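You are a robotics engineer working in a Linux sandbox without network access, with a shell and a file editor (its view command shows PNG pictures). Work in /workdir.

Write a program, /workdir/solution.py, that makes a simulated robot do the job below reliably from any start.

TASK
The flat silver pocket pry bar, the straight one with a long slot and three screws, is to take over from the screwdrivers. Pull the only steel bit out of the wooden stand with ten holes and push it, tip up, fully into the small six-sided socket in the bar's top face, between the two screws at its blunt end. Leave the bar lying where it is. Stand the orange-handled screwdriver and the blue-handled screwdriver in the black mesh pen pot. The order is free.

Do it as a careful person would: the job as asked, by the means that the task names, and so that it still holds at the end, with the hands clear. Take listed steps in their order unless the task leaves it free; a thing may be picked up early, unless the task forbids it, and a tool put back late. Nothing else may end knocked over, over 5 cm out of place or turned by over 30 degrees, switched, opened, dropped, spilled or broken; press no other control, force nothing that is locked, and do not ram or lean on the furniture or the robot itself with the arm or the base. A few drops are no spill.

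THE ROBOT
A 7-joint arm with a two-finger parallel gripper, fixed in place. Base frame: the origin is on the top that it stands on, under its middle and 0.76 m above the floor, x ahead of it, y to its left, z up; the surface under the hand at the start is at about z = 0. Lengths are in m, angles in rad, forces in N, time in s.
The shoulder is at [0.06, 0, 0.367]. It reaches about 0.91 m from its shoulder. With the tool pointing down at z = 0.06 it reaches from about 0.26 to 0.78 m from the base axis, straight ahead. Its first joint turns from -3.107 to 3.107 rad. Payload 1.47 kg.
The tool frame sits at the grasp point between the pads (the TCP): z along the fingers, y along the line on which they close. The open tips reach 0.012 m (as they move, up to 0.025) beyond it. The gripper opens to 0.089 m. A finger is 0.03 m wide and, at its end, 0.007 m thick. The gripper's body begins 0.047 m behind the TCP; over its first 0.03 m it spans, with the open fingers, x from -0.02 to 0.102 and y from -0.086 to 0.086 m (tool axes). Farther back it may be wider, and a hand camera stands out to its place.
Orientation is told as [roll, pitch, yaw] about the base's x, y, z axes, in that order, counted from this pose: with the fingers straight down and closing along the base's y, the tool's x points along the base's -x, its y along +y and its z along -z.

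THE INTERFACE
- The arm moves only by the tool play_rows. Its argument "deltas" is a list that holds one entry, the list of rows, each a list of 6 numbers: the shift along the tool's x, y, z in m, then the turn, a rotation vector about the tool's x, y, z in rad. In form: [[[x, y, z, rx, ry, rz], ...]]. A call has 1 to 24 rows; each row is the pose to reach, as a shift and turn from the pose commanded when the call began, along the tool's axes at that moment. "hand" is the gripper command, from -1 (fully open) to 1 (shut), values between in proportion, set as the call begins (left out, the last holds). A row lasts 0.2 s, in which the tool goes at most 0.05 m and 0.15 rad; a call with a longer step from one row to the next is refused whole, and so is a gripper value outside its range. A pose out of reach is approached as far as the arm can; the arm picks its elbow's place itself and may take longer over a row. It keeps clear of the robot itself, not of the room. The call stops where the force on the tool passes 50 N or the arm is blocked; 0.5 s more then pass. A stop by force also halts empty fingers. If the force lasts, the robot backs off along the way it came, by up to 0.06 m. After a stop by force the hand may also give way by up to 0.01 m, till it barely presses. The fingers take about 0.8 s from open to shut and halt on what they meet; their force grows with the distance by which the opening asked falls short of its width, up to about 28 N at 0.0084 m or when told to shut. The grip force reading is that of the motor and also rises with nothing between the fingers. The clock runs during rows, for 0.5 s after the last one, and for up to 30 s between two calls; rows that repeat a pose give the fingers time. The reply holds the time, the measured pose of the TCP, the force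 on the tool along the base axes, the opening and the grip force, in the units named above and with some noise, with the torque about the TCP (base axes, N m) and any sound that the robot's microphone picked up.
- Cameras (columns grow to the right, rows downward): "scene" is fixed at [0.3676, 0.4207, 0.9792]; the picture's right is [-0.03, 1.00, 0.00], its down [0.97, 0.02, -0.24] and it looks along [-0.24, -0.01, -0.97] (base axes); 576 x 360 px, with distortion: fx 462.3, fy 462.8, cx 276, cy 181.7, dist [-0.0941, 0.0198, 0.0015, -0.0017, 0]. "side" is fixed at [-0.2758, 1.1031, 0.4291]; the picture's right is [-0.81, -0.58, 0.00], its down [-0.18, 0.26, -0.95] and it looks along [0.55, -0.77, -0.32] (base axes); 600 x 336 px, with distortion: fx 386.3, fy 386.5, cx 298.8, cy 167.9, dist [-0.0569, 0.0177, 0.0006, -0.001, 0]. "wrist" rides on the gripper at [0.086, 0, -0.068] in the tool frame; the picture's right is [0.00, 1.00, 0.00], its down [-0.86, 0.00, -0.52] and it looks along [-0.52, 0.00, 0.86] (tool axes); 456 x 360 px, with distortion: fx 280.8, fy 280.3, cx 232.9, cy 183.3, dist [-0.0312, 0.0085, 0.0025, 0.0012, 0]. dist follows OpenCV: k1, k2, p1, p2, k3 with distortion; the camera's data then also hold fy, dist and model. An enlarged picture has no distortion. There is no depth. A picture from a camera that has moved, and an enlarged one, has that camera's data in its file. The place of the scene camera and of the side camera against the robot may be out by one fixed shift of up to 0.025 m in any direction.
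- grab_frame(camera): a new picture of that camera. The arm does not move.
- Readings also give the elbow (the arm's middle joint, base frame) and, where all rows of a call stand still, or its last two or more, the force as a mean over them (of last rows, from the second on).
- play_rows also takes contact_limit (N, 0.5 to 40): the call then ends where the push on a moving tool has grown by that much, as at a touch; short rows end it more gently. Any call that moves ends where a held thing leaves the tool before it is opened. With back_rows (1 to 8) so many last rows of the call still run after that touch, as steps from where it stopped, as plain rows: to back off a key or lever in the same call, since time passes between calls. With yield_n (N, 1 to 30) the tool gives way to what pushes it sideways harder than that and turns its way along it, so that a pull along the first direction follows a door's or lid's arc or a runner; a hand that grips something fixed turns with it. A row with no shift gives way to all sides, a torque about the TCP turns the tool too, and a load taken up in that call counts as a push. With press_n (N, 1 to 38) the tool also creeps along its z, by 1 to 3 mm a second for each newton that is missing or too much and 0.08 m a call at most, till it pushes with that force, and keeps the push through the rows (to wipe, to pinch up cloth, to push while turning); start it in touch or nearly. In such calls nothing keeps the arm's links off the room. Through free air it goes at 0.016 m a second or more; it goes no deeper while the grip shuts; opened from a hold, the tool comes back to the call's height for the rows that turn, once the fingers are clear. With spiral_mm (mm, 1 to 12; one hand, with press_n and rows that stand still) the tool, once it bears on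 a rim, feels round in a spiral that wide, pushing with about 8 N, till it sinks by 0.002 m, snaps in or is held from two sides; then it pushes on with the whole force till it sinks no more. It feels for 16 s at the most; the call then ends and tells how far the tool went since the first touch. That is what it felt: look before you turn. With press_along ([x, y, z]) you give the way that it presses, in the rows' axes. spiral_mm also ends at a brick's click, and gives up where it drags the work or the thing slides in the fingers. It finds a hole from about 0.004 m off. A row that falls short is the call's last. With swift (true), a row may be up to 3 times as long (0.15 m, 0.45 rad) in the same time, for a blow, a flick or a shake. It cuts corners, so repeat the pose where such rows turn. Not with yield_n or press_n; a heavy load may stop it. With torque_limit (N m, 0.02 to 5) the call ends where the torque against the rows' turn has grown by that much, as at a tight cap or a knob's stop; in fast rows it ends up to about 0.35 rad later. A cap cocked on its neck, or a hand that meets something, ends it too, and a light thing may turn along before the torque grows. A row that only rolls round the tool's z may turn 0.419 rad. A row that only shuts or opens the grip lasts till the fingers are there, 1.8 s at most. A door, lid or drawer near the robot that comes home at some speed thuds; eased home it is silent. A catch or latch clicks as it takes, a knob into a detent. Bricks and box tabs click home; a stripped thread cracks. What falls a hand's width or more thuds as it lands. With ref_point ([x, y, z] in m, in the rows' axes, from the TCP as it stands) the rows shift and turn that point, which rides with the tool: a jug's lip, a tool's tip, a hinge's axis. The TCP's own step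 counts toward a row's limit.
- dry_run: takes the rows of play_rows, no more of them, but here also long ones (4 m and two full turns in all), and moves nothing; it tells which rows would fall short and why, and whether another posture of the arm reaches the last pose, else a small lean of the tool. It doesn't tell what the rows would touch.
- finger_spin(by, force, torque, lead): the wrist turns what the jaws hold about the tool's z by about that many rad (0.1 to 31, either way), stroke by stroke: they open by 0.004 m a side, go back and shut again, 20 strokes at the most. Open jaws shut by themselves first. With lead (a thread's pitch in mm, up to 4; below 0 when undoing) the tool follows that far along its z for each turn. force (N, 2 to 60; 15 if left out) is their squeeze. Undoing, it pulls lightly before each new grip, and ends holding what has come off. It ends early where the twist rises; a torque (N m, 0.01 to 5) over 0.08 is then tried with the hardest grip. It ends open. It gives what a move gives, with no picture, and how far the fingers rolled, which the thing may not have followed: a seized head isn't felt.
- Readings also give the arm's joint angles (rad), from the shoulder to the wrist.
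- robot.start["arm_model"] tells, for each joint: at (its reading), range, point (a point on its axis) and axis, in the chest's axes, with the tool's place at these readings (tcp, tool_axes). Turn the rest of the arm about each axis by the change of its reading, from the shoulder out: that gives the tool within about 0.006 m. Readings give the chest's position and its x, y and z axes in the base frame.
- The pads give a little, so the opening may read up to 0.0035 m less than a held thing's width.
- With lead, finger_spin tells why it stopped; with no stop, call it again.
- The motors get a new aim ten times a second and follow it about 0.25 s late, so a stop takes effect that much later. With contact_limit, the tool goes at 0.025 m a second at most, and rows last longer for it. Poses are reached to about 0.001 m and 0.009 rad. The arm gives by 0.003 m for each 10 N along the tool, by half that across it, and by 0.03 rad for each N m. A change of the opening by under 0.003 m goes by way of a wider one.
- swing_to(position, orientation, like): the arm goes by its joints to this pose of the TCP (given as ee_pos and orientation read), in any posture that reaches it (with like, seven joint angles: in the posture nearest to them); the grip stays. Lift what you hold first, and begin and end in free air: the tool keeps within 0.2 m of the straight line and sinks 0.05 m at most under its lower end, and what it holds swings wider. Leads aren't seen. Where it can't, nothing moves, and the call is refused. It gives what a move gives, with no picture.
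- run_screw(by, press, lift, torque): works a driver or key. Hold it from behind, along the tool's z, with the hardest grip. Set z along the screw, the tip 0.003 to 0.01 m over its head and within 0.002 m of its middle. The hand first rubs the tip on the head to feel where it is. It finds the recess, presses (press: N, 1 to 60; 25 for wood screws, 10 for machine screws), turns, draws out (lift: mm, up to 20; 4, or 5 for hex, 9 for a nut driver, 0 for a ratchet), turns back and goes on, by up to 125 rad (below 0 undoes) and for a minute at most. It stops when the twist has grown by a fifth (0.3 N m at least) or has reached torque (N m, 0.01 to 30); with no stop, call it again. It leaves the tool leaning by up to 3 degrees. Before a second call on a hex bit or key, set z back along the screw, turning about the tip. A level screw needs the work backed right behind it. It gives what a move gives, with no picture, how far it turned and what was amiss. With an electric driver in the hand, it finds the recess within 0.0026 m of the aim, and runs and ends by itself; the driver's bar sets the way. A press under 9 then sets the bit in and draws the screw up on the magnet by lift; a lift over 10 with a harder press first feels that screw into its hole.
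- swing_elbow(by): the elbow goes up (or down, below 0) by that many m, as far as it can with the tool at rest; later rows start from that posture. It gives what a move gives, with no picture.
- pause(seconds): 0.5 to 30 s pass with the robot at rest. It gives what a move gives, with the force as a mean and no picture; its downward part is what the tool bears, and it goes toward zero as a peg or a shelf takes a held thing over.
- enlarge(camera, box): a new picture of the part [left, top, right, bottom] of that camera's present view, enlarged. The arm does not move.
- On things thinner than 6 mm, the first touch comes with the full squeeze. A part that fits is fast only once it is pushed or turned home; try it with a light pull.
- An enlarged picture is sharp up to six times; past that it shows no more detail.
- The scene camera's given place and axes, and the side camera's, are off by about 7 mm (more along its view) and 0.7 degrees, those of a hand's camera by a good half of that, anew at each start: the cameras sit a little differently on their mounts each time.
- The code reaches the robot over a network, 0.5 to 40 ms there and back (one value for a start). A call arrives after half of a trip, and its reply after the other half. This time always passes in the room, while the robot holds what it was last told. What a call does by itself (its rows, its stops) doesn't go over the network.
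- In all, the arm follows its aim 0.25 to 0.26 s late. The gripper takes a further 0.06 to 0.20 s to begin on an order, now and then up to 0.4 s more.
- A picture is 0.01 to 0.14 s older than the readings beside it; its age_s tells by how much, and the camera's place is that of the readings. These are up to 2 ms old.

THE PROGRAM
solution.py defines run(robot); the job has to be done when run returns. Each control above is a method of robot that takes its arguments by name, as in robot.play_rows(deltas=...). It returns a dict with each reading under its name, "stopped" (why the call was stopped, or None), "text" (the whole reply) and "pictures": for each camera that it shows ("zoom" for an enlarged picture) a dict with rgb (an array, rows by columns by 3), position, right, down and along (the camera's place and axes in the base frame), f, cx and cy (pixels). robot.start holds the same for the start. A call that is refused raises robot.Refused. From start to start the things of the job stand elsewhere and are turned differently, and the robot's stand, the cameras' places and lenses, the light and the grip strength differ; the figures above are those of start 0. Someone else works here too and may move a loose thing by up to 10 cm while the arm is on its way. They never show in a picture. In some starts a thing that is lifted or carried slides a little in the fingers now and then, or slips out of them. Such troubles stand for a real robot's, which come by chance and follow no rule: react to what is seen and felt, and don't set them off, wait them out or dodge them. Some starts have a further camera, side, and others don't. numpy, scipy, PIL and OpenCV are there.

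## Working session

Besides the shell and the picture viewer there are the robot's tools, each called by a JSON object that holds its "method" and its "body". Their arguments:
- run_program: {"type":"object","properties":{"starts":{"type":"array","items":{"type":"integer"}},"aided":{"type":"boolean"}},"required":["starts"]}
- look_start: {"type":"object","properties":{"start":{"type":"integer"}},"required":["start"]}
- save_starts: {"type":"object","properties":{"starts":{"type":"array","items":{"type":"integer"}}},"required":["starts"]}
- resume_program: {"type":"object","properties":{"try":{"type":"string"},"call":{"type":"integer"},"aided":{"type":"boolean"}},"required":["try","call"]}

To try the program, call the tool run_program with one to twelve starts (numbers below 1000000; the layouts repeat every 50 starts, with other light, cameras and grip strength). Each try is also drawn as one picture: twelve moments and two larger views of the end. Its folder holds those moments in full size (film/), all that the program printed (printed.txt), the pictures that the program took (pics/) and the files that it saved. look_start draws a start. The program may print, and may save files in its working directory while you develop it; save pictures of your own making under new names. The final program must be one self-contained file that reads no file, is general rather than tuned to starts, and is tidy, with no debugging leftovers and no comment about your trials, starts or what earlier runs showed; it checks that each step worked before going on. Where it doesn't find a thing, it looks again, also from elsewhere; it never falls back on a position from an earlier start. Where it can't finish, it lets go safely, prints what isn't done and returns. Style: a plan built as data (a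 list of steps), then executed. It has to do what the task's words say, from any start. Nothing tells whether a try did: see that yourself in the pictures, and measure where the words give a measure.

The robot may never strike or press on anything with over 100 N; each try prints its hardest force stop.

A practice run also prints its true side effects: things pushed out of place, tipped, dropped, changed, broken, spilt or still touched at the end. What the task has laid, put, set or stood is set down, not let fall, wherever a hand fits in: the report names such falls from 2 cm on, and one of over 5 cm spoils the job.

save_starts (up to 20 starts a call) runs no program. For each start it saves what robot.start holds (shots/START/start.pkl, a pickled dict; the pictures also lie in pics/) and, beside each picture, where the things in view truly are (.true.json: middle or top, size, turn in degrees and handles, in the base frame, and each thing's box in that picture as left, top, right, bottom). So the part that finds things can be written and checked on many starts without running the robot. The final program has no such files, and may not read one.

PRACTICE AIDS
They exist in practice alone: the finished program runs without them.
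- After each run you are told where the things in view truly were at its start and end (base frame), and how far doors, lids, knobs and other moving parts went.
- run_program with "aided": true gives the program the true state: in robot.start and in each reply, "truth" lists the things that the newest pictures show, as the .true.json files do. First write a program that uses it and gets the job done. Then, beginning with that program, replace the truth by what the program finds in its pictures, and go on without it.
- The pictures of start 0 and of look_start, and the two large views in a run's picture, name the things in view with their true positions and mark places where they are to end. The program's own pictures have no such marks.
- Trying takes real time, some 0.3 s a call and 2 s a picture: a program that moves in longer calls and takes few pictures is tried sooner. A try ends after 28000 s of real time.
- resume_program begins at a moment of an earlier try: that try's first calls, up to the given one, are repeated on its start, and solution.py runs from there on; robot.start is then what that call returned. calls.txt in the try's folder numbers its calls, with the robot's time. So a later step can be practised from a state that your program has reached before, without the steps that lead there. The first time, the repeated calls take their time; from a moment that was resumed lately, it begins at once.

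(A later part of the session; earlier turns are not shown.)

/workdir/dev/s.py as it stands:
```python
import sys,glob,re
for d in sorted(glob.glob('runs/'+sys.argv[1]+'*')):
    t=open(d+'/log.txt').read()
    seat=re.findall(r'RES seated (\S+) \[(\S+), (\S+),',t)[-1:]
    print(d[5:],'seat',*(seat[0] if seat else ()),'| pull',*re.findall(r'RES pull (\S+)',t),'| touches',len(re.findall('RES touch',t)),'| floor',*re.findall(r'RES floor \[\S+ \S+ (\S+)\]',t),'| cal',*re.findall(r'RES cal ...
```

{"method": "run_program", "body": {"starts": [131,132,154,155,156,157,158,159,161,162,163,164]}}

```text
start 131: the program ran to its end; ended at 1375 s after 871 calls; force stops 0; side effects: none; picture: runs/048_start131/film.png
truly, at the start (base frame, m): size fifteen star bit middle [0.046, 0.4, 0.023], turned 0.0 degrees; pry bar side socket top [0.181, 0.603, 0.003], turned -92.0 degrees; cross screwdriver middle [0.288, 0.681, 0.011], turned 35.0 degrees; pen pot middle [0.177, 0.404, 0.049], turned 99.0 degrees; flat screwdriver middle [0.365, 0.322, 0.011], turned 76.0 degrees; bit stand middle [0.059, 0.4, 0.01], turned -90.0 degrees; cross bit middle [0.178, 0.526, 0.006], turned -92.0 degrees; pry bar cover plate middle [0.179, 0.562, 0.008], turned -92.0 degrees; pocket pry bar middle [0.179, 0.55, 0.004], turned -92.0 degrees; flat bit middle [0.179, 0.561, 0.006], turned -92.0 degrees
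truly, at the end (base frame, m): size fifteen star bit middle [0.182, 0.603, 0.015], turned -22.0 degrees; pry bar side socket top [0.182, 0.603, 0.003], turned -93.0 degrees; cross screwdriver middle [0.194, 0.396, 0.077], turned 149.0 degrees; pen pot middle [0.187, 0.402, 0.049], turned 92.0 degrees; flat screwdriver middle [0.173, 0.4, 0.079], turned -26.0 degrees; tip-end screw middle [0.178, 0.502, 0.007], turned -93.0 degrees; cross bit middle [0.179, 0.527, 0.006], turned -93.0 degrees; bit stand middle [0.059, 0.4, 0.01], turned -90.0 degrees; pocket pry bar middle [0.18, 0.551, 0.004], turned -93.0 degrees; pry bar cover plate middle [0.18, 0.563, 0.008], turned -93.0 degrees; flat bit middle [0.18, 0.562, 0.006], turned -93.0 degrees; notch screw middle [0.183, 0.587, 0.007], turned -93.0 degrees; wristwatch middle [0.449, 0.41, 0.005], turned -93.0 degrees; torch middle [0.539, 0.42, 0.022], turned -86.0 degrees; bunch of keys middle [0.469, 0.59, 0.003], turned -60.0 degrees; threadlocker cap middle [0.535, 0.22, 0.067], turned -80.0 degrees
truly, parts that move: calliper slide slides from 0 (shut) to 100 (open) mm: -0 at the start, -0 to -0 on the way, -0 at the end
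seat the bit in the pry bar's socket: the upright bit slipped in the fingers
seat the bit in the pry bar's socket: the way is not free
seat the bit in the pry bar's socket: the bit has shifted in the fingers
seat the bit in the pry bar's socket: the bit has shifted in the fingers
seat the bit in the pry bar's socket: the upright bit slipped in the fingers
seat the bit in the pry bar's socket: the bit is not to be seen
real 1493s, 279 pictures

start 132: the program ran to its end; ended at 375 s after 240 calls; force stops 0; side effects: none; picture: runs/048_start132/film.png
truly, at the start (base frame, m): pry bar side socket top [0.466, 0.316, 0.003], turned -137.0 degrees; cross screwdriver middle [0.588, 0.336, 0.011], turned 144.0 degrees; pen pot middle [0.327, 0.067, 0.049], turned -106.0 degrees; flat screwdriver middle [0.48, 0.234, 0.011], turned 62.0 degrees; wristwatch middle [0.518, -0.009, 0.005], turned -138.0 degrees; threadlocker cap middle [0.499, -0.258, 0.067], turned -125.0 degrees; torch middle [0.589, -0.066, 0.022], turned -131.0 degrees; threadlocker stick middle [0.499, -0.258, 0.034], turned -125.0 degrees; bunch of keys middle [0.66, 0.104, 0.003], turned -105.0 degrees; coin middle [0.702, 0.026, 0.001], turned -135.0 degrees; magnetic bit handle middle [0.183, -0.162, 0.011], turned -44.0 degrees; tip-end screw middle [0.391, 0.247, 0.007], turned -137.0 degrees
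truly, at the end (base frame, m): size fifteen star bit middle [0.466, 0.318, 0.015], turned -63.0 degrees; pry bar side socket top [0.466, 0.318, 0.003], turned -137.0 degrees; cross screwdriver middle [0.323, 0.057, 0.077], turned 60.0 degrees; pen pot middle [0.327, 0.067, 0.049], turned -106.0 degrees; flat screwdriver middle [0.318, 0.077, 0.079], turned -85.0 degrees; wristwatch middle [0.518, -0.009, 0.005], turned -138.0 degrees; tip-end screw middle [0.392, 0.248, 0.007], turned -137.0 degrees; cross bit middle [0.41, 0.265, 0.006], turned -137.0 degrees; bit stand middle [0.235, 0.259, 0.01], turned -135.0 degrees; pocket pry bar middle [0.428, 0.281, 0.004], turned -137.0 degrees; flat bit middle [0.436, 0.289, 0.006], turned -137.0 degrees; pry bar cover plate middle [0.436, 0.29, 0.008], turned -137.0 degrees; torch middle [0.589, -0.066, 0.022], turned -131.0 degrees; notch screw middle [0.455, 0.306, 0.007], turned -137.0 degrees; magnetic bit handle middle [0.183, -0.162, 0.011], turned -44.0 degrees; threadlocker cap middle [0.499, -0.258, 0.067], turned -125.0 degrees
truly, parts that move: calliper slide slides from 0 (shut) to 100 (open) mm: -0 at the start, -0 to -0 on the way, -0 at the end
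real 496s, 68 pictures

start 154: the program ran to its end; ended at 367 s after 242 calls; force stops 0; side effects: none; picture: runs/048_start154/film.png
truly, at the start (base frame, m): size fifteen star bit middle [0.111, 0.4, 0.023], turned 0.0 degrees; pry bar side socket top [0.247, 0.603, 0.003], turned -92.0 degrees; cross screwdriver middle [0.194, 0.427, 0.011], turned -92.0 degrees; pen pot middle [0.383, 0.457, 0.049], turned 44.0 degrees; flat screwdriver middle [0.386, 0.681, 0.011], turned -89.0 degrees; bit stand middle [0.124, 0.4, 0.01], turned -90.0 degrees; cross bit middle [0.244, 0.526, 0.006], turned -92.0 degrees; pry bar cover plate middle [0.246, 0.562, 0.008], turned -92.0 degrees; pocket pry bar middle [0.245, 0.55, 0.004], turned -92.0 degrees; flat bit middle [0.246, 0.561, 0.006], turned -92.0 degrees
truly, at the end (base frame, m): size fifteen star bit middle [0.248, 0.602, 0.015], turned -21.0 degrees; pry bar side socket top [0.248, 0.602, 0.003], turned -93.0 degrees; cross screwdriver middle [0.393, 0.454, 0.077], turned 151.0 degrees; pen pot middle [0.383, 0.457, 0.049], turned 44.0 degrees; flat screwdriver middle [0.376, 0.468, 0.079], turned -23.0 degrees; wristwatch middle [0.514, 0.41, 0.005], turned -93.0 degrees; tip-end screw middle [0.243, 0.501, 0.007], turned -93.0 degrees; cross bit middle [0.244, 0.526, 0.006], turned -93.0 degrees; torch middle [0.604, 0.42, 0.022], turned -86.0 degrees; pry bar cover plate middle [0.246, 0.562, 0.008], turned -93.0 degrees; pocket pry bar middle [0.245, 0.55, 0.004], turned -93.0 degrees; flat bit middle [0.246, 0.561, 0.006], turned -93.0 degrees; bunch of keys middle [0.534, 0.59, 0.003], turned -60.0 degrees; threadlocker cap middle [0.535, 0.22, 0.067], turned -80.0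 degrees; threadlocker stick middle [0.535, 0.22, 0.034], turned -80.0 degrees; coin middle [0.619, 0.565, 0.001], turned -90.0 degrees
real 485s, 66 pictures

start 155: the program ran to its end; ended at 547 s after 381 calls; force stops 0; side effects: none; picture: runs/048_start155/film.png
truly, at the start (base frame, m): pry bar side socket top [0.318, 0.347, 0.003], turned 88.0 degrees; cross screwdriver middle [0.301, 0.179, 0.011], turned 7.0 degrees; pen pot middle [0.206, 0.647, 0.049], turned 67.0 degrees; flat screwdriver middle [0.236, 0.325, 0.011], turned -117.0 degrees; wristwatch middle [0.051, 0.54, 0.005], turned 87.0 degrees; torch middle [-0.039, 0.53, 0.022], turned 94.0 degrees; bunch of keys middle [0.031, 0.36, 0.003], turned 120.0 degrees; threadlocker cap middle [-0.085, 0.73, 0.067], turned 100.0 degrees; coin middle [-0.054, 0.385, 0.001], turned 90.0 degrees; coin middle [-0.064, 0.345, 0.001], turned 90.0 degrees; threadlocker stick middle [-0.085, 0.73, 0.034], turned 100.0 degrees
truly, at the end (base frame, m): size fifteen star bit middle [0.318, 0.349, 0.015], turned 157.0 degrees; pry bar side socket top [0.318, 0.349, 0.003], turned 85.0 degrees; cross screwdriver middle [0.197, 0.649, 0.077], turned -20.0 degrees; pen pot middle [0.206, 0.648, 0.049], turned 66.0 degrees; flat screwdriver middle [0.217, 0.652, 0.079], turned 175.0 degrees; wristwatch middle [0.051, 0.54, 0.005], turned 87.0 degrees; threadlocker cap middle [-0.085, 0.73, 0.067], turned 100.0 degrees; magnetic bit handle middle [0.206, 0.885, 0.011], turned -179.0 degrees; torch middle [-0.039, 0.53, 0.022], turned 94.0 degrees; threadlocker stick middle [-0.085, 0.73, 0.034], turned 100.0 degrees; cross bit middle [0.325, 0.425, 0.006], turned 85.0 degrees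; bit stand middle [0.44, 0.55, 0.01], turned 90.0 degrees; pocket pry bar middle [0.323, 0.401, 0.004], turned 85.0 degrees; flat bit middle [0.322, 0.39, 0.006], turned 85.0 degrees; pry bar cover plate middle [0.322, 0.389, 0.008], turned 85.0 degrees; screw test block middle [0.22, 1.0, 0.01], turned 96.0 degrees
truly, parts that move: calliper slide slides from 0 (shut) to 100 (open) mm: -0 at the start, -0 to -0 on the way, -0 at the end; kitchen scale tare button slides from 0 (shut) to 2 (open) mm: -0 at the start, -0 to -0 on the way, -0 at the end
seat the bit in the pry bar's socket: the bit has shifted in the fingers
stand the orange screwdriver in the pot: the orange is not where it was
stand the blue screwdriver in the pot: the blue slipped in the fingers
real 684s, 108 pictures

start 156: the program ran to its end; ended at 326 s after 218 calls; force stops 0; side effects: none; picture: runs/048_start156/film.png
truly, at the start (base frame, m): size fifteen star bit middle [0.44, 0.219, 0.023], turned -45.0 degrees; pry bar side socket top [0.68, 0.266, 0.003], turned -137.0 degrees; cross screwdriver middle [0.583, 0.368, 0.011], turned 119.0 degrees; pen pot middle [0.366, 0.052, 0.049], turned 58.0 degrees; flat screwdriver middle [0.699, 0.139, 0.011], turned -3.0 degrees; bit stand middle [0.45, 0.209, 0.01], turned -135.0 degrees
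truly, at the end (base frame, m): pry bar side socket top [0.68, 0.266, 0.003], turned -139.0 degrees; cross screwdriver middle [0.366, 0.042, 0.077], turned 65.0 degrees; pen pot middle [0.366, 0.052, 0.049], turned 59.0 degrees; flat screwdriver middle [0.362, 0.063, 0.078], turned -86.0 degrees; bit stand middle [0.449, 0.209, 0.01], turned -135.0 degrees; magnetic bit handle middle [0.219, -0.127, 0.011], turned -44.0 degrees; threadlocker cap middle [0.534, -0.223, 0.067], turned -125.0 degrees; cross bit middle [0.623, 0.216, 0.006], turned -139.0 degrees; threadlocker stick middle [0.534, -0.223, 0.034], turned -125.0 degrees; pocket pry bar middle [0.641, 0.232, 0.004], turned -139.0 degrees; flat bit middle [0.649, 0.239, 0.006], turned -139.0 degrees; pry bar cover plate middle [0.65, 0.24, 0.008], turned -139.0 degrees
real 447s, 64 pictures

start 157: the program ran to its end; ended at 388 s after 260 calls; force stops 0; side effects: none; picture: runs/048_start157/film.png
truly, at the start (base frame, m): pry bar side socket top [0.147, 0.603, 0.003], turned -92.0 degrees; cross screwdriver middle [0.048, 0.65, 0.011], turned 0.0 degrees; pen pot middle [0.242, 0.312, 0.049], turned -9.0 degrees; flat screwdriver middle [0.266, 0.687, 0.011], turned 109.0 degrees; threadlocker cap middle [0.535, 0.22, 0.067], turned -80.0 degrees; torch middle [0.504, 0.42, 0.022], turned -86.0 degrees; wristwatch middle [0.414, 0.41, 0.005], turned -93.0 degrees; threadlocker stick middle [0.535, 0.22, 0.034], turned -80.0 degrees; coin middle [0.519, 0.565, 0.001], turned -90.0 degrees; bunch of keys middle [0.434, 0.59, 0.003], turned -60.0 degrees; coin middle [0.529, 0.605, 0.001], turned -90.0 degrees
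truly, at the end (base frame, m): pry bar side socket top [0.147, 0.602, 0.003], turned -92.0 degrees; cross screwdriver middle [0.246, 0.304, 0.077], turned 111.0 degrees; pen pot middle [0.243, 0.312, 0.049], turned -10.0 degrees; flat screwdriver middle [0.23, 0.313, 0.08], turned -33.0 degrees; wristwatch middle [0.414, 0.41, 0.005], turned -93.0 degrees; tip-end screw middle [0.143, 0.501, 0.007], turned -92.0 degrees; bit stand middle [0.024, 0.4, 0.01], turned -90.0 degrees; threadlocker cap middle [0.535, 0.22, 0.067], turned -80.0 degrees; torch middle [0.504, 0.42, 0.022], turned -86.0 degrees; pocket pry bar middle [0.145, 0.55, 0.004], turned -92.0 degrees; pry bar cover plate middle [0.145, 0.562, 0.008], turned -92.0 degrees; magnetic bit handle middle [0.244, 0.065, 0.011], turned 1.0 degrees; threadlocker stick middle [0.535, 0.22, 0.034], turned -80.0 degrees; bunch of keys middle [0.434, 0.59, 0.003], turned -60.0 degrees
truly, parts that move: calliper slide slides from 0 (shut) to 100 (open) mm: -0 at the start, -0 to -0 on the way, -0 at the end
stand the orange screwdriver in the pot: the orange slipped in the fingers
real 516s, 76 pictures

start 158: the program ran to its end; ended at 355 s after 231 calls; force stops 0; side effects: none; picture: runs/048_start158/film.png
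truly, at the start (base frame, m): pry bar side socket top [0.159, 0.553, 0.003], turned -92.0 degrees; cross screwdriver middle [0.199, 0.66, 0.011], turned 146.0 degrees; pen pot middle [0.244, 0.256, 0.049], turned -81.0 degrees; flat screwdriver middle [0.294, 0.452, 0.011], turned -128.0 degrees; cross bit middle [0.156, 0.476, 0.006], turned -92.0 degrees; pry bar cover plate middle [0.157, 0.512, 0.008], turned -92.0 degrees; pocket pry bar middle [0.157, 0.5, 0.004], turned -92.0 degrees; flat bit middle [0.157, 0.511, 0.006], turned -92.0 degrees; bit stand middle [0.036, 0.35, 0.01], turned -90.0 degrees
truly, at the end (base frame, m): pry bar side socket top [0.159, 0.553, 0.003], turned -89.0 degrees; cross screwdriver middle [0.251, 0.247, 0.078], turned 117.0 degrees; pen pot middle [0.244, 0.255, 0.049], turned -81.0 degrees; flat screwdriver middle [0.232, 0.252, 0.079], turned -16.0 degrees; wristwatch middle [0.426, 0.36, 0.005], turned -93.0 degrees; tip-end screw middle [0.161, 0.452, 0.007], turned -89.0 degrees; threadlocker cap middle [0.535, 0.17, 0.067], turned -80.0 degrees; cross bit middle [0.16, 0.477, 0.006], turned -89.0 degrees; bit stand middle [0.036, 0.35, 0.01], turned -90.0 degrees; magnetic bit handle middle [0.244, 0.015, 0.011], turned 1.0 degrees; torch middle [0.516, 0.37, 0.022], turned -86.0 degrees; pocket pry bar middle [0.16, 0.501, 0.004], turned -89.0 degrees; threadlocker stick middle [0.535, 0.17, 0.034], turned -80.0 degrees; flat bit middle [0.16, 0.512, 0.006], turned -89.0 degrees; pry bar cover plate middle [0.16, 0.513, 0.008], turned -89.0 degrees; bunch of keys middle [0.446, 0.54, 0.003], turned -60.0 degrees
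real 467s, 64 pictures

start 159: the program ran to its end; ended at 498 s after 346 calls; force stops 0; side effects: none; picture: runs/048_start159/film.png
truly, at the start (base frame, m): size fifteen star bit middle [0.234, 0.261, 0.023], turned -45.0 degrees; pry bar side socket top [0.473, 0.308, 0.003], turned -137.0 degrees; cross screwdriver middle [0.636, 0.386, 0.011], turned -149.0 degrees; pen pot middle [0.409, 0.108, 0.049], turned -120.0 degrees; flat screwdriver middle [0.495, 0.233, 0.011], turned 42.0 degrees; cross bit middle [0.417, 0.256, 0.006], turned -137.0 degrees; pocket pry bar middle [0.435, 0.272, 0.004], turned -137.0 degrees; pry bar cover plate middle [0.444, 0.28, 0.008], turned -137.0 degrees; flat bit middle [0.443, 0.28, 0.006], turned -137.0 degrees; bit stand middle [0.243, 0.252, 0.01], turned -135.0 degrees; wristwatch middle [0.526, -0.017, 0.005], turned -138.0 degrees; bunch of keys middle [0.667, 0.096, 0.003], turned -105.0 degrees; torch middle [0.597, -0.073, 0.022], turned -131.0 degrees
truly, at the end (base frame, m): size fifteen star bit middle [0.474, 0.308, 0.015], turned -67.0 degrees; pry bar side socket top [0.474, 0.308, 0.003], turned -138.0 degrees; cross screwdriver middle [0.401, 0.113, 0.077], turned -27.0 degrees; pen pot middle [0.408, 0.108, 0.049], turned -120.0 degrees; flat screwdriver middle [0.408, 0.094, 0.079], turned 114.0 degrees; tip-end screw middle [0.398, 0.24, 0.007], turned -138.0 degrees; cross bit middle [0.417, 0.257, 0.006], turned -138.0 degrees; pocket pry bar middle [0.434, 0.273, 0.004], turned -138.0 degrees; pry bar cover plate middle [0.443, 0.281, 0.008], turned -138.0 degrees; flat bit middle [0.443, 0.28, 0.006], turned -138.0 degrees; wristwatch middle [0.526, -0.017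, 0.005], turned -138.0 degrees; notch screw middle [0.462, 0.296, 0.007], turned -138.0 degrees; bit stand middle [0.243, 0.251, 0.01], turned -135.0 degrees; torch middle [0.597, -0.073, 0.022], turned -131.0 degrees; bunch of keys middle [0.667, 0.096, 0.003], turned -105.0 degrees; coin middle [0.71, 0.019, 0.001], turned -135.0 degrees
truly, parts that move: calliper slide slides from 0 (shut) to 100 (open) mm: -0 at the start, -0 to -0 on the way, -0 at the end; kitchen scale tare button slides from 0 (shut) to 2 (open) mm: -0 at the start, -0 to -0 on the way, -0 at the end
stand the blue screwdriver in the pot: not found: blue
real 663s, 118 pictures

start 161: the program ran to its end; ended at 846 s after 541 calls; force stops 0; side effects: none; picture: runs/048_start161/film.png
truly, at the start (base frame, m): size fifteen star bit middle [0.008, 0.45, 0.023], turned 0.0 degrees; pry bar side socket top [0.143, 0.653, 0.003], turned -92.0 degrees; cross screwdriver middle [0.144, 0.764, 0.011], turned 170.0 degrees; pen pot middle [0.145, 0.31, 0.049], turned 101.0 degrees; flat screwdriver middle [0.3, 0.651, 0.011], turned -137.0 degrees; bit stand middle [0.021, 0.45, 0.01], turned -90.0 degrees; cross bit middle [0.14, 0.576, 0.006], turned -92.0 degrees; pry bar cover plate middle [0.142, 0.612, 0.008], turned -92.0 degrees; pocket pry bar middle [0.141, 0.6, 0.004], turned -92.0 degrees; flat bit middle [0.142, 0.611, 0.006], turned -92.0 degrees
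truly, at the end (base frame, m): pry bar side socket top [0.146, 0.653, 0.003], turned -95.0 degrees; cross screwdriver middle [0.153, 0.302, 0.078], turned 117.0 degrees; pen pot middle [0.146, 0.309, 0.049], turned 101.0 degrees; flat screwdriver middle [0.134, 0.306, 0.079], turned -12.0 degrees; bit stand middle [0.021, 0.45, 0.01], turned -90.0 degrees; magnetic bit handle middle [0.244, 0.115, 0.011], turned 1.0 degrees; pocket pry bar middle [0.141, 0.601, 0.004], turned -95.0 degrees; wristwatch middle [0.411, 0.46, 0.005], turned -93.0 degrees; pry bar cover plate middle [0.142, 0.613, 0.008], turned -95.0 degrees; screw test block middle [0.23, 0.0, 0.01], turned -84.0 degrees; threadlocker cap middle [0.535, 0.27, 0.067], turned -80.0 degrees
truly, parts that move: calliper slide slides from 0 (shut) to 100 (open) mm: -0 at the start, -0 to -0 on the way, -0 at the end; kitchen scale tare button slides from 0 (shut) to 2 (open) mm: -0 at the start, -0 to -0 on the way, -0 at the end
seat the bit in the pry bar's socket: the upright bit slipped in the fingers
seat the bit in the pry bar's socket: a swing was stopped: the held thing left the tool; the commanded pose is now the measured one
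stand the orange screwdriver in the pot: the orange slipped in the fingers
stand the blue screwdriver in the pot: the blue is not where it was
real 916s, 153 pictures

start 162: the program ran to its end; ended at 445 s after 309 calls; force stops 0; side effects: none; picture: runs/048_start162/film.png
truly, at the start (base frame, m): size fifteen star bit middle [0.193, 0.4, 0.023], turned 0.0 degrees; pry bar side socket top [0.329, 0.603, 0.003], turned -92.0 degrees; cross screwdriver middle [0.406, 0.607, 0.011], turned 61.0 degrees; pen pot middle [0.448, 0.437, 0.049], turned -105.0 degrees; flat screwdriver middle [0.205, 0.511, 0.011], turned 170.0 degrees; bit stand middle [0.206, 0.4, 0.01], turned -90.0 degrees; cross bit middle [0.326, 0.526, 0.006], turned -92.0 degrees; pocket pry bar middle [0.327, 0.55, 0.004], turned -92.0 degrees; pry bar cover plate middle [0.327, 0.562, 0.008], turned -92.0 degrees; flat bit middle [0.327, 0.561, 0.006], turned -92.0 degrees
truly, at the end (base frame, m): size fifteen star bit middle [0.328, 0.602, 0.015], turned -18.0 degrees; pry bar side socket top [0.328, 0.602, 0.003], turned -91.0 degrees; cross screwdriver middle [0.457, 0.43, 0.077], turned 153.0 degrees; pen pot middle [0.449, 0.436, 0.049], turned -105.0 degrees; flat screwdriver middle [0.436, 0.434, 0.079], turned -24.0 degrees; threadlocker cap middle [0.535, 0.22, 0.067], turned -80.0 degrees; wristwatch middle [0.596, 0.41, 0.005], turned -93.0 degrees; tip-end screw middle [0.327, 0.501, 0.007], turned -91.0 degrees; cross bit middle [0.328, 0.526, 0.006], turned -91.0 degrees; threadlocker stick middle [0.535, 0.22, 0.034], turned -80.0 degrees; pocket pry bar middle [0.328, 0.549, 0.004], turned -91.0 degrees; pry bar cover plate middle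 [0.328, 0.561, 0.008], turned -91.0 degrees; flat bit middle [0.328, 0.56, 0.006], turned -91.0 degrees; torch middle [0.686, 0.42, 0.022], turned -86.0 degrees; notch screw middle [0.329, 0.586, 0.007], turned -91.0 degrees; bunch of keys middle [0.616, 0.59, 0.003], turned -60.0 degrees
seat the bit in the pry bar's socket: the bit has shifted in the fingers
real 564s, 85 pictures

start 163: the program ran to its end; ended at 559 s after 371 calls; force stops 0; side effects: none; picture: runs/048_start163/film.png
truly, at the start (base frame, m): pry bar side socket top [0.217, 0.603, 0.003], turned -92.0 degrees; cross screwdriver middle [0.119, 0.698, 0.011], turned 150.0 degrees; pen pot middle [0.221, 0.27, 0.049], turned 142.0 degrees; flat screwdriver middle [0.355, 0.501, 0.011], turned -107.0 degrees
truly, at the end (base frame, m): pry bar side socket top [0.217, 0.603, 0.003], turned -92.0 degrees; cross screwdriver middle [0.225, 0.262, 0.078], turned 110.0 degrees; pen pot middle [0.221, 0.27, 0.049], turned 142.0 degrees; flat screwdriver middle [0.208, 0.272, 0.08], turned -32.0 degrees; bit stand middle [0.095, 0.4, 0.01], turned -90.0 degrees; magnetic bit handle middle [0.244, 0.065, 0.011], turned 1.0 degrees; cross bit middle [0.215, 0.527, 0.006], turned -92.0 degrees; threadlocker cap middle [0.535, 0.22, 0.067], turned -80.0 degrees; pocket pry bar middle [0.215, 0.55, 0.004], turned -92.0 degrees; wristwatch middle [0.485, 0.41, 0.005], turned -93.0 degrees; flat bit middle [0.216, 0.561, 0.006], turned -92.0 degrees; threadlocker stick middle [0.535, 0.22, 0.034], turned -80.0 degrees; pry bar cover plate middle [0.216, 0.562, 0.008], turned -92.0 degrees; screw test block middle [0.23, -0.05, 0.01], turned -84.0 degrees
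truly, parts that move: calliper slide slides from 0 (shut) to 100 (open) mm: -0 at the start, -0 to -0 on the way, -0 at the end
seat the bit in the pry bar's socket: a swing was stopped: the held thing left the tool; the commanded pose is now the measured one
seat the bit in the pry bar's socket: the fingers did not get the lying bit
real 654s, 102 pictures

start 164: the program ran to its end; ended at 360 s after 242 calls; force stops 0; side effects: none; picture: runs/048_start164/film.png
truly, at the start (base frame, m): size fifteen star bit middle [0.272, 0.293, 0.023], turned -45.0 degrees; pry bar side socket top [0.511, 0.341, 0.003], turned -137.0 degrees; cross screwdriver middle [0.622, 0.321, 0.011], turned -53.0 degrees; pen pot middle [0.324, 0.1, 0.049], turned -12.0 degrees; flat screwdriver middle [0.545, 0.165, 0.011], turned -111.0 degrees; bit stand middle [0.281, 0.284, 0.01], turned -135.0 degrees
truly, at the end (base frame, m): pry bar side socket top [0.509, 0.34, 0.003], turned -137.0 degrees; cross screwdriver middle [0.319, 0.092, 0.077], turned 56.0 degrees; pen pot middle [0.324, 0.101, 0.049], turned -13.0 degrees; flat screwdriver middle [0.315, 0.112, 0.081], turned -81.0 degrees; tip-end screw middle [0.435, 0.271, 0.007], turned -137.0 degrees; bit stand middle [0.281, 0.284, 0.01], turned -135.0 degrees; cross bit middle [0.453, 0.288, 0.006], turned -137.0 degrees; wristwatch middle [0.564, 0.016, 0.005], turned -138.0 degrees; magnetic bit handle middle [0.219, -0.127, 0.011], turned -44.0 degrees; pocket pry bar middle [0.471, 0.304, 0.004], turned -137.0 degrees; flat bit middle [0.479, 0.312, 0.006], turned -137.0 degrees; pry bar cover plate middle [0.479, 0.312, 0.008], turned -137.0 degrees; torch middle [0.635, -0.041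, 0.022], turned -131.0 degrees; threadlocker cap middle [0.534, -0.223, 0.067], turned -125.0 degrees
stand the blue screwdriver in the pot: the blue is not where it was
real 483s, 71 pictures
```

```bash
cd /workdir && python dev/s.py 048; grep -n "SNAG\|RES \|held bit\|heard" runs/048_start131/log.txt | cut -c1-190 | head -120
```

```text
048_start131 seat 0.76 -0.2 0.0 | pull 1.34 | touches 2 | floor 1.0 0.7 | cal 4 36 0.3 | pot 0.58/0.71 0.67/0.57  
048_start132 seat 0.62 -0.1 0.0 | pull 1.18 | touches 1 | floor -1.2 0.5 | cal 4 37 0.5 | pot 0.75/0.31 0.69/0.53  
048_start154 seat 0.81 -0.2 0.0 | pull 1.22 | touches 1 | floor -1.5 -0.8 | cal 4 36 0.5 | pot 0.52/0.73 0.59/0.52  
048_start155 seat 0.70 -0.1 0.0 | pull 1.58 | touches 1 | floor 0.3 1.1 | cal 4 38 0.6 | pot 0.68/0.69 0.73/0.69  
048_start156 seat 0.74 -0.2 0.0 | pull 1.00 | touches 1 | floor -1.4 -0.5 | cal 4 37 0.3 | pot 0.45/0.67 0.6/0.6  
048_start157 seat 0.69 -0.3 0.1 | pull -0.37 1.20 | touches 1 | floor -0.0 0.1 | cal 4 36 0.4 | pot 0.53/0.64 0.62/0.58  
048_start158 seat 0.79 -0.2 -0.0 | pull 1.56 | touches 1 | floor -0.7 -0.5 | cal 4 37 0.4 | pot 0.64/0.51 0.62/0.63  
048_start159 seat 0.76 -0.1 -0.0 | pull 1.06 | touches 1 | floor 0.1 0.1 | cal 4 38 0.4 | pot 0.61/0.53 0.49/0.5  
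048_start161 seat 0.77 -0.1 0.0 | pull 0.96 | touches 1 | floor -1.1 0.2 | cal 4 37 0.3 | pot 0.66/0.66 0.65/0.57  
048_start162 seat 0.83 -0.1 -0.0 | pull 1.35 | touches 1 | floor 0.5 1.5 | cal 4 37 0.4 | pot 0.52/0.63 0.74/0.62  
048_start163 seat 0.72 -0.1 0.0 | pull 1.00 | touches 1 | floor 0.3 0.2 | cal 4 37 0.4 | pot 0.56/0.74 0.66/0.55  
048_start164 seat 0.75 -0.0 -0.0 | pull 0.87 | touches 1 | floor -0.2 -1.7 | cal 4 37 0.3 | pot 0.65/0.52 0.67/0.58  
29:  95s #8 RES gauge 0.82 [-0.0, -0.0, -4.0]
46: 128s #14 RES calibration [-0.2, 1.2, -5.7, 2.1, 2.9, -3.7] 4 36 0.3
78: 174s #23 held bit 0.50 0.02 [-0.1, 0.3, 9.3] [-0.1, 0.3, 34.3] phase -2.1
84: 180s #23 SNAG the upright bit slipped in the fingers
101: 199s #26 RES seated 0.22 [5.1, 4.0, 0.0] None
134: 242s #36 RES loose 0.61 lying bit [160.3, 558.4, 3.2] -110 true None None None
141: 246s #37 RES loose 0.27 lying bit [57.0, 675.8, 3.2] 161 true None None None
148: 254s #38 RES loose 0.28 lying bit [73.8, 668.9, 3.2] -26 true None None None
158: 263s #39 RES loose 0.42 lying bit [157.9, 559.7, 3.2] -107 true None None None
168: 274s #40 RES loose 0.75 lying bit [160.2, 558.1, 3.2] -108 true None None None
172: 279s #40 SNAG the way is not free
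190: 300s #43 RES seated 0.25 [4.9, 4.0, -0.0] None
208: 319s #46 RES loose 0.49 lying bit [157.7, 559.5, 3.2] -108 true None None None
218: 328s #47 RES loose 0.73 lying bit [160.3, 558.3, 3.2] -108 true None None None
231: 352s #47 RES set down lying bit [-0.4, -0.3, -0.0] [-0.2, 0.5, -0.6] [0.0, 0.02, 0.02]
243: 361s #48 RES loose 0.51 lying bit [242.9, 514.6, 3.2] -70 true None None None
252: 370s #49 RES loose 0.76 lying bit [244.4, 514.1, 3.2] -60 true None None None
269: 392s #50 RES set down lying bit [0.2, -0.0, 0.7] [-0.3, -0.1, 0.4] [-0.02, 0.01, 0.01]
283: 409s #51 RES loose 0.59 upright bit [38.8, 412.5, 31.5] 8 true None None None
290: 422s #52 RES loose 0.79 upright bit [39.9, 411.8, 31.5] 7 true None None None
303: 432s #54 held bit 0.45 0.02 [-1.8, 0.4, 9.1] [-1.8, 0.4, 34.1] phase 0.1
312: 441s #55 held bit 0.79 0.52 [-0.8, 0.3, 9.1] [-0.8, 0.2, 34.1] phase 20.2
323: 448s #55 RES touch [-2.6, -0.8, 2.1] cos 1.0
325: 451s #55 RES glide [0.4, -0.1, 1.1] [-0.  0.  0.] 1
327: 453s #55 RES glide [1.7, -0.4, 1.1] [-0.  0.  0.] 1
329: 455s #55 RES glide [3.3, -0.4, 1.2] [-0.  0.  0.] 1
331: 457s #55 RES glide [3.9, -0.6, 1.2] [ 0.1 -0.  -0. ] 2
333: 460s #55 RES glide [5.3, -0.4, 1.3] [ 0.1 -0.  -0. ] 2
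335: 462s #55 RES glide [6.0, -0.5, 1.4] [ 0.1 -0.  -0. ] 2
342: 467s #56 held bit 0.64 0.49 [-0.5, 0.3, 9.1] [-0.1, 0.6, 34.1] phase 0.3
343: 467s #56 SNAG the bit has shifted in the fingers
351: 481s #56 RES set down upright bit [0.4, -0.9, 1.4] [-0.2, 0.2, -0.3] [0.01, 0.0, 0.0]
366: 497s #59 RES seated 0.26 [-0.1, -1.8, 0.0] None
392: 525s #65 RES pot way [ 0.61 -0.35 -0.7 ] [] 0.15
398: 533s #65 RES floor [0.0, 0.4, 1.0] elev 45
446: 587s #79 RES pot way [-0.64  0.35 -0.68] [array([-0.43,  0.36, -0.83])] 0.79
452: 594s #79 RES floor [0.7, -0.1, 0.7] elev 43
477: 621s #86 RES seated 0.17 [5.0, 4.1, -0.0] None
514: 661s #97 RES loose 0.65 upright bit [123.6, 543.2, 12.5] 50 true None None None
523: 667s #98 RES loose 0.74 upright bit [124.0, 542.0, 12.5] 51 true None None None
545: 679s #100 held bit 0.67 0.02 [0.2, -0.1, 9.2] [0.2, -0.1, 34.2] phase 0.2
554: 687s #101 held bit 0.40 0.95 [4.9, 0.1, 9.2] [3.8, 0.1, 34.2] phase 0.2
555: 687s #101 SNAG the bit has shifted in the fingers
563: 699s #101 RES set down upright bit [-0.1, 0.9, 4.8] [0.3, 0.7, -0.4] [-0.01, -0.01, 0.0]
578: 711s #104 RES seated 0.26 [-0.3, 2.5, -0.0] None
595: 725s #107 RES loose 0.64 upright bit [248.9, 614.0, 12.5] 0 true None None None
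604: 731s #108 RES loose 0.77 upright bit [249.4, 612.7, 12.5] -0 true None None None
617: 739s #110 held bit 0.48 0.02 [0.4, 0.5, 9.7] [0.4, 0.5, 34.7] phase -0.2
621: 742s #110 SNAG the upright bit slipped in the fingers
639: 755s #113 RES seated 0.19 [-0.1, -5.1, 0.0] None
669: 781s #122 RES loose 0.27 lying bit [110.1, 709.4, 3.2] 149 true None None None
676: 785s #123 RES loose 0.30 lying bit [143.1, 679.4, 3.2] -26 true None None None
683: 789s #124 RES loose 0.32 lying bit [185.8, 658.3, 3.2] -28 true None None None
694: 796s #126 RES loose 0.27 lying bit [335.3, 528.2, 3.2] -50 true None None None
701: 800s #127 RES loose 0.28 upright bit [252.1, 480.2, 12.5] 12 true None None None
713: 807s #129 RES loose 0.35 lying bit [167.4, 491.7, 3.2] -91 true None None None
720: 811s #130 RES loose 0.23 lying bit [130.6, 525.7, 3.2] -72 true None None None
725: 814s #131 RES loose 0.25 upright bit [195.7, 559.6, 12.5] 48 true None None None
734: 820s #132 RES loose 0.39 lying bit [166.9, 490.4, 3.2] -90 true None None None
742: 826s #133 RES loose 0.22 upright bit [180.0, 504.4, 22.0] 10 true None None None
749: 831s #134 RES loose 0.21 upright bit [181.8, 501.5, 12.5] -1 true None None None
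759: 838s #135 RES loose 0.24 upright bit [176.5, 506.7, 12.5] 30 true None None None
771: 844s #137 RES loose 0.22 upright bit [276.4, 553.5, 12.5] 20 true None None None
778: 848s #138 RES loose 0.23 lying bit [255.1, 596.4, 3.2] -86 true None None None
785: 852s #139 RES loose 0.36 lying bit [213.2, 540.8, 3.2] 108 true None None None
794: 858s #140 RES loose 0.27 lying bit [192.5, 555.9, 3.2] -91 true None None None
804: 865s #141 RES loose 0.26 upright bit [214.1, 541.5, 12.5] 38 true None None None
816: 872s #143 RES loose 0.29 lying bit [173.3, 623.8, 3.2] -86 true None None None
828: 879s #145 RES loose 0.29 lying bit [513.3, 667.0, 3.2] 11 true None None None
835: 883s #146 RES loose 0.36 lying bit [497.8, 590.1, 3.2] 147 true None None None
842: 887s #147 RES loose 0.34 lying bit [457.3, 563.8, 3.2] 79 true None None None
851: 893s #148 RES loose 0.36 lying bit [497.0, 589.6, 3.2] 151 true None None None
860: 900s #149 RES loose 0.34 lying bit [481.8, 571.3, 3.2] 115 true None None None
870: 906s #150 RES loose 0.41 lying bit [458.6, 565.8, 3.2] -81 true None None None
880: 913s #151 RES loose 0.38 lying bit [458.1, 564.2, 3.2] -85 true None None None
890: 919s #152 RES loose 0.36 lying bit [454.8, 565.9, 3.2] 93 true None None None
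900: 926s #153 RES loose 0.36 lying bit [477.4, 572.7, 3.2] -59 true None None None
909: 932s #154 RES loose 0.27 upright bit [172.3, 500.0, 22.0] 14 true None None None
916: 935s #155 RES loose 0.27 lying bit [173.1, 541.7, 12.7] 91 true None None None
923: 939s #156 RES loose 0.26 lying bit [173.4, 549.6, 12.7] 92 true None None None
930: 943s #157 RES loose 0.32 lying bit [184.7, 567.4, 12.7] 91 true None None None
937: 947s #158 RES loose 0.22 upright bit [183.8, 617.7, 22.0] 37 true None None None
951: 955s #161 RES loose 0.24 upright bit [482.6, 561.5, 12.5] 1 true None None None
958: 959s #162 RES loose 0.27 upright bit [450.3, 413.0, 12.5] -4 true None None None
965: 963s #163 RES loose 0.31 lying bit [458.6, 563.7, 3.2] 87 true None None None
977: 969s #165 RES loose 0.24 lying bit [434.4, 611.7, 3.2] -101 true None None None
984: 973s #166 RES loose 0.23 upright bit [427.3, 666.2, 12.5] 51 true None None None
991: 977s #167 RES loose 0.32 upright bit [334.0, 682.6, 12.5] 18 true None None None
1003: 984s #169 RES loose 0.38 lying bit [145.3, 315.2, 3.2] -173 true None None None
1010: 987s #170 RES loose 0.26 lying bit [207.1, 308.7, 3.2] -75 true None None None
1019: 992s #171 RES loose 0.21 upright bit [147.0, 313.3, 12.5] 53 true None None None
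1029: 999s #172 RES loose 0.33 upright bit [155.8, 310.4, 12.5] 30 true None None None
1043:1006s #174 RES loose 0.32 lying bit [-76.8, 608.0, 3.2] -58 true None None None
1050:1009s #175 RES loose 0.35 lying bit [-127.2, 466.2, 3.2] -94 true None None None
1060:1016s #176 RES loose 0.29 lying bit [-122.0, 476.4, 3.2] 88 true None None None
1070:1022s #177 RES loose 0.35 lying bit [-131.0, 474.9, 3.2] -83 true None None None
1081:1028s #179 RES loose 0.32 lying bit [20.1, 384.6, 3.2] 97 true None None None
1088:1031s #180 RES loose 0.24 lying bit [-16.1, 299.0, 3.2] 14 true None None None
1099:1038s #182 RES loose 0.30 upright bit [437.0, 433.6, 12.5] 29 true None None None
1109:1046s #183 RES loose 0.38 lying bit [35.2, 349.9, 22.2] 98 true None None None
1116:1051s #184 RES loose 0.38 lying bit [82.4, 349.2, 22.2] -97 true None None None
1123:1056s #185 RES loose 0.33 lying bit [35.0, 378.7, 22.2] 95 true None None None
1130:1061s #186 RES loose 0.30 lying bit [82.6, 354.0, 22.2] -97 true None None None
1137:1065s #187 RES loose 0.35 lying bit [35.0, 379.0, 22.2] 96 true None None None
1144:1070s #188 RES loose 0.31 upright bit [74.6, 400.9, 31.5] 31 true None None None
1151:1075s #189 RES loose 0.33 lying bit [51.5, 438.4, 22.2] 82 true None None None
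1158:1080s #190 RES loose 0.30 lying bit [85.3, 401.3, 22.2] -96 true None None None
1165:1085s #191 RES loose 0.37 lying bit [54.5, 449.2, 22.2] 87 true None None None
1172:1090s #192 RES loose 0.36 lying bit [84.7, 448.6, 22.2] -83 true None None None
1182:1098s #193 RES loose 0.30 lying bit [72.9, 367.3, 22.2] 76 true None None None
1192:1105s #194 RES loose 0.38 lying bit [84.8, 348.1, 22.2] 82 true None None None
1201:1112s #195 RES loose 0.36 lying bit [81.8, 349.9, 22.2] -96 true None None None
1210:1120s #196 RES loose 0.29 lying bit [80.5, 347.2, 22.2] -93 true None None None
1220:1128s #197 RES loose 0.37 lying bit [34.6, 348.4, 22.2] 96 true None None None
1230:1135s #198 RES loose 0.29 lying bit [47.3, 367.4, 22.2] 75 true None None None
1241:1146s #199 RES loose 0.29 lying bit [33.5, 363.2, 22.2] 96 true None None None
1250:1153s #200 RES loose 0.28 lying bit [31.7, 366.4, 22.2] 86 true None None None
1262:1160s #202 RES loose 0.33 lying bit [-20.2, 222.8, 3.2] -94 true None None None
1269:1163s #203 RES loose 0.27 lying bit [-141.7, 271.1, 3.2] 95 true None None None
1276:1167s #204 RES loose 0.27 lying bit [-123.6, 329.1, 3.2] 97 true None None None
```

```bash
cd /workdir && n=$(grep -n "SNAG" runs/048_start159/log.txt | head -1 | cut -d: -f1); sed -n "$((n-95)),$((n+25))p" runs/048_start159/log.txt | grep " S blue\|SNAG\|in pot" | cut -c1-230
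```

```text
 440s #55 in pot blue [0.66 0.45] None
 470s #62 in pot orange [0.7  0.46] None
 486s #66 in pot blue [0.64 0.22] None
 504s #72 in pot orange [0.53 0.56] None
 508s #73 S blue scene 73 r=0.44 p=0.002 | 0.29 [399.5, 76.2, 11.5] 89.7 | 0.27 [391.6, -5.2, 11.5] -100.7 | 0.23 [441.7, 91.8, 11.5] 55.4
 510s #74 S blue scene 74 r=0.018 p=0.001 | 0.26 [400.6, 80.0, 11.5] 90.1
 513s #75 S blue scene 75 r=0.018 p=0.001 | 0.24 [391.6, -6.6, 11.5] -100.6
 515s #76 S blue scene 76 r=0.018 p=0.001 | 0.17 [436.9, 78.4, 11.5] 52.6
 520s #77 S blue wrist 77 r=0.44 p=0.002 | 0.19 [388.1, 109.6, 11.5] 115.3 | 0.18 [400.9, 15.7, 11.5] -124.3 | 0.17 [441.9, 70.6, 11.5] 77.1
 523s #78 S blue wrist 78 r=0.018 p=0.001 | 0.21 [399.1, 92.7, 11.5] 112.7
 527s #79 S blue scene 79 r=0.44 p=0.002 | 0.25 [400.1, 76.3, 11.5] 88.7 | 0.18 [587.6, -66.8, 11.5] 50.8 | 0.16 [780.4, -258.5, 11.5] 41.1
 531s #80 S blue scene 80 r=0.018 p=0.001 | 0.26 [400.4, 80.0, 11.5] 91.4
 533s #81 S blue scene 81 r=0.018 p=0.001 | 0.15 [587.4, -65.6, 11.5] 50.6
 538s #82 S blue wrist 82 r=0.44 p=0.002 | 0.16 [584.1, -84.5, 11.5] 60.0 | 0.15 [302.7, 447.1, 11.5] -141.2 | 0.14 [478.4, 172.5, 11.5] 78.9
 543s #83 S blue scene 83 r=0.44 p=0.002 | 0.18 [588.2, -66.8, 11.5] 50.6 | 0.17 [812.3, -214.5, 11.5] 49.0 | 0.16 [103.0, 78.3, 11.5] 96.3
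 546s #84 S blue scene 84 r=0.018 p=0.001 | 0.16 [587.2, -65.7, 11.5] 50.8
 551s #85 S blue wrist 85 r=0.44 p=0.002 | 0.33 [410.1, 43.5, 11.5] 103.7 | 0.32 [428.0, -30.8, 11.5] -75.2 | 0.19 [498.1, -8.2, 11.5] 36.9
 553s #86 S blue wrist 86 r=0.018 p=0.001 | 0.23 [410.7, 48.8, 11.5] 101.2
 555s #87 S blue wrist 87 r=0.018 p=0.001 | 0.24 [427.9, -30.0, 11.5] -75.2
 557s #88 S blue wrist 88 r=0.018 p=0.001 | 0.16 [501.7, -21.3, 11.5] 42.6
 561s #89 S blue scene 89 r=0.44 p=0.002 | 0.25 [400.4, 77.4, 11.5] 91.4 | 0.17 [598.9, -80.9, 11.5] -129.2 | 0.17 [103.2, -46.6, 11.5] -96.8
 564s #90 S blue scene 90 r=0.018 p=0.001 | 0.25 [400.5, 80.3, 11.5] 91.3
 570s #91 S blue wrist 91 r=0.44 p=0.002 | 0.16 [134.9, 58.6, 11.5] -88.5 | 0.16 [134.7, 118.0, 11.5] -88.6 | 0.16 [134.5, -12.2, 11.5] 88.7
 576s #92 S blue scene 92 r=0.44 p=0.002 | 0.20 [432.2, 67.0, 11.5] 62.2 | 0.19 [588.0, -66.7, 11.5] 50.3 | 0.17 [103.1, 90.8, 11.5] 95.5
 578s #93 S blue scene 93 r=0.018 p=0.001 | 0.20 [433.8, 66.7, 11.5] 62.1
 581s #94 S blue scene 94 r=0.018 p=0.001 | 0.15 [587.6, -64.8, 11.5] 50.1
 588s #95 S blue wrist 95 r=0.44 p=0.002 | 0.29 [390.9, 135.1, 11.5] 135.2 | 0.26 [442.9, 75.3, 11.5] -51.7 | 0.21 [474.1, 153.3, 11.5] 45.0
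 591s #96 S blue wrist 96 r=0.018 p=0.001 | 0.26 [391.8, 134.8, 11.5] 133.8
 593s #97 S blue wrist 97 r=0.018 p=0.001 | 0.15 [441.1, 75.5, 11.5] -53.0
 595s #98 S blue wrist 98 r=0.018 p=0.001 | 0.19 [422.5, 169.7, 11.5] 88.9
 597s #99 S blue wrist 99 r=0.018 p=0.001 | 0.13 [474.2, 153.3, 11.5] 44.9
 599s #100 S blue wrist 100 r=0.018 p=0.001 | 0.13 [393.5, 51.4, 11.5] -121.9
 603s #101 S blue scene 101 r=0.44 p=0.002 | 0.27 [400.2, 85.5, 11.5] 91.2 | 0.18 [589.0, -64.9, 11.5] 50.8 | 0.17 [815.0, -222.8, 11.5] 41.0
 606s #102 S blue scene 102 r=0.018 p=0.001 | 0.26 [401.1, 80.3, 11.5] 91.1
 608s #103 S blue scene 103 r=0.018 p=0.001 | 0.16 [587.8, -64.6, 11.5] 50.5
 608s #103 SNAG not found: blue
 620s #107 in pot blue [0.67 0.36] None
```

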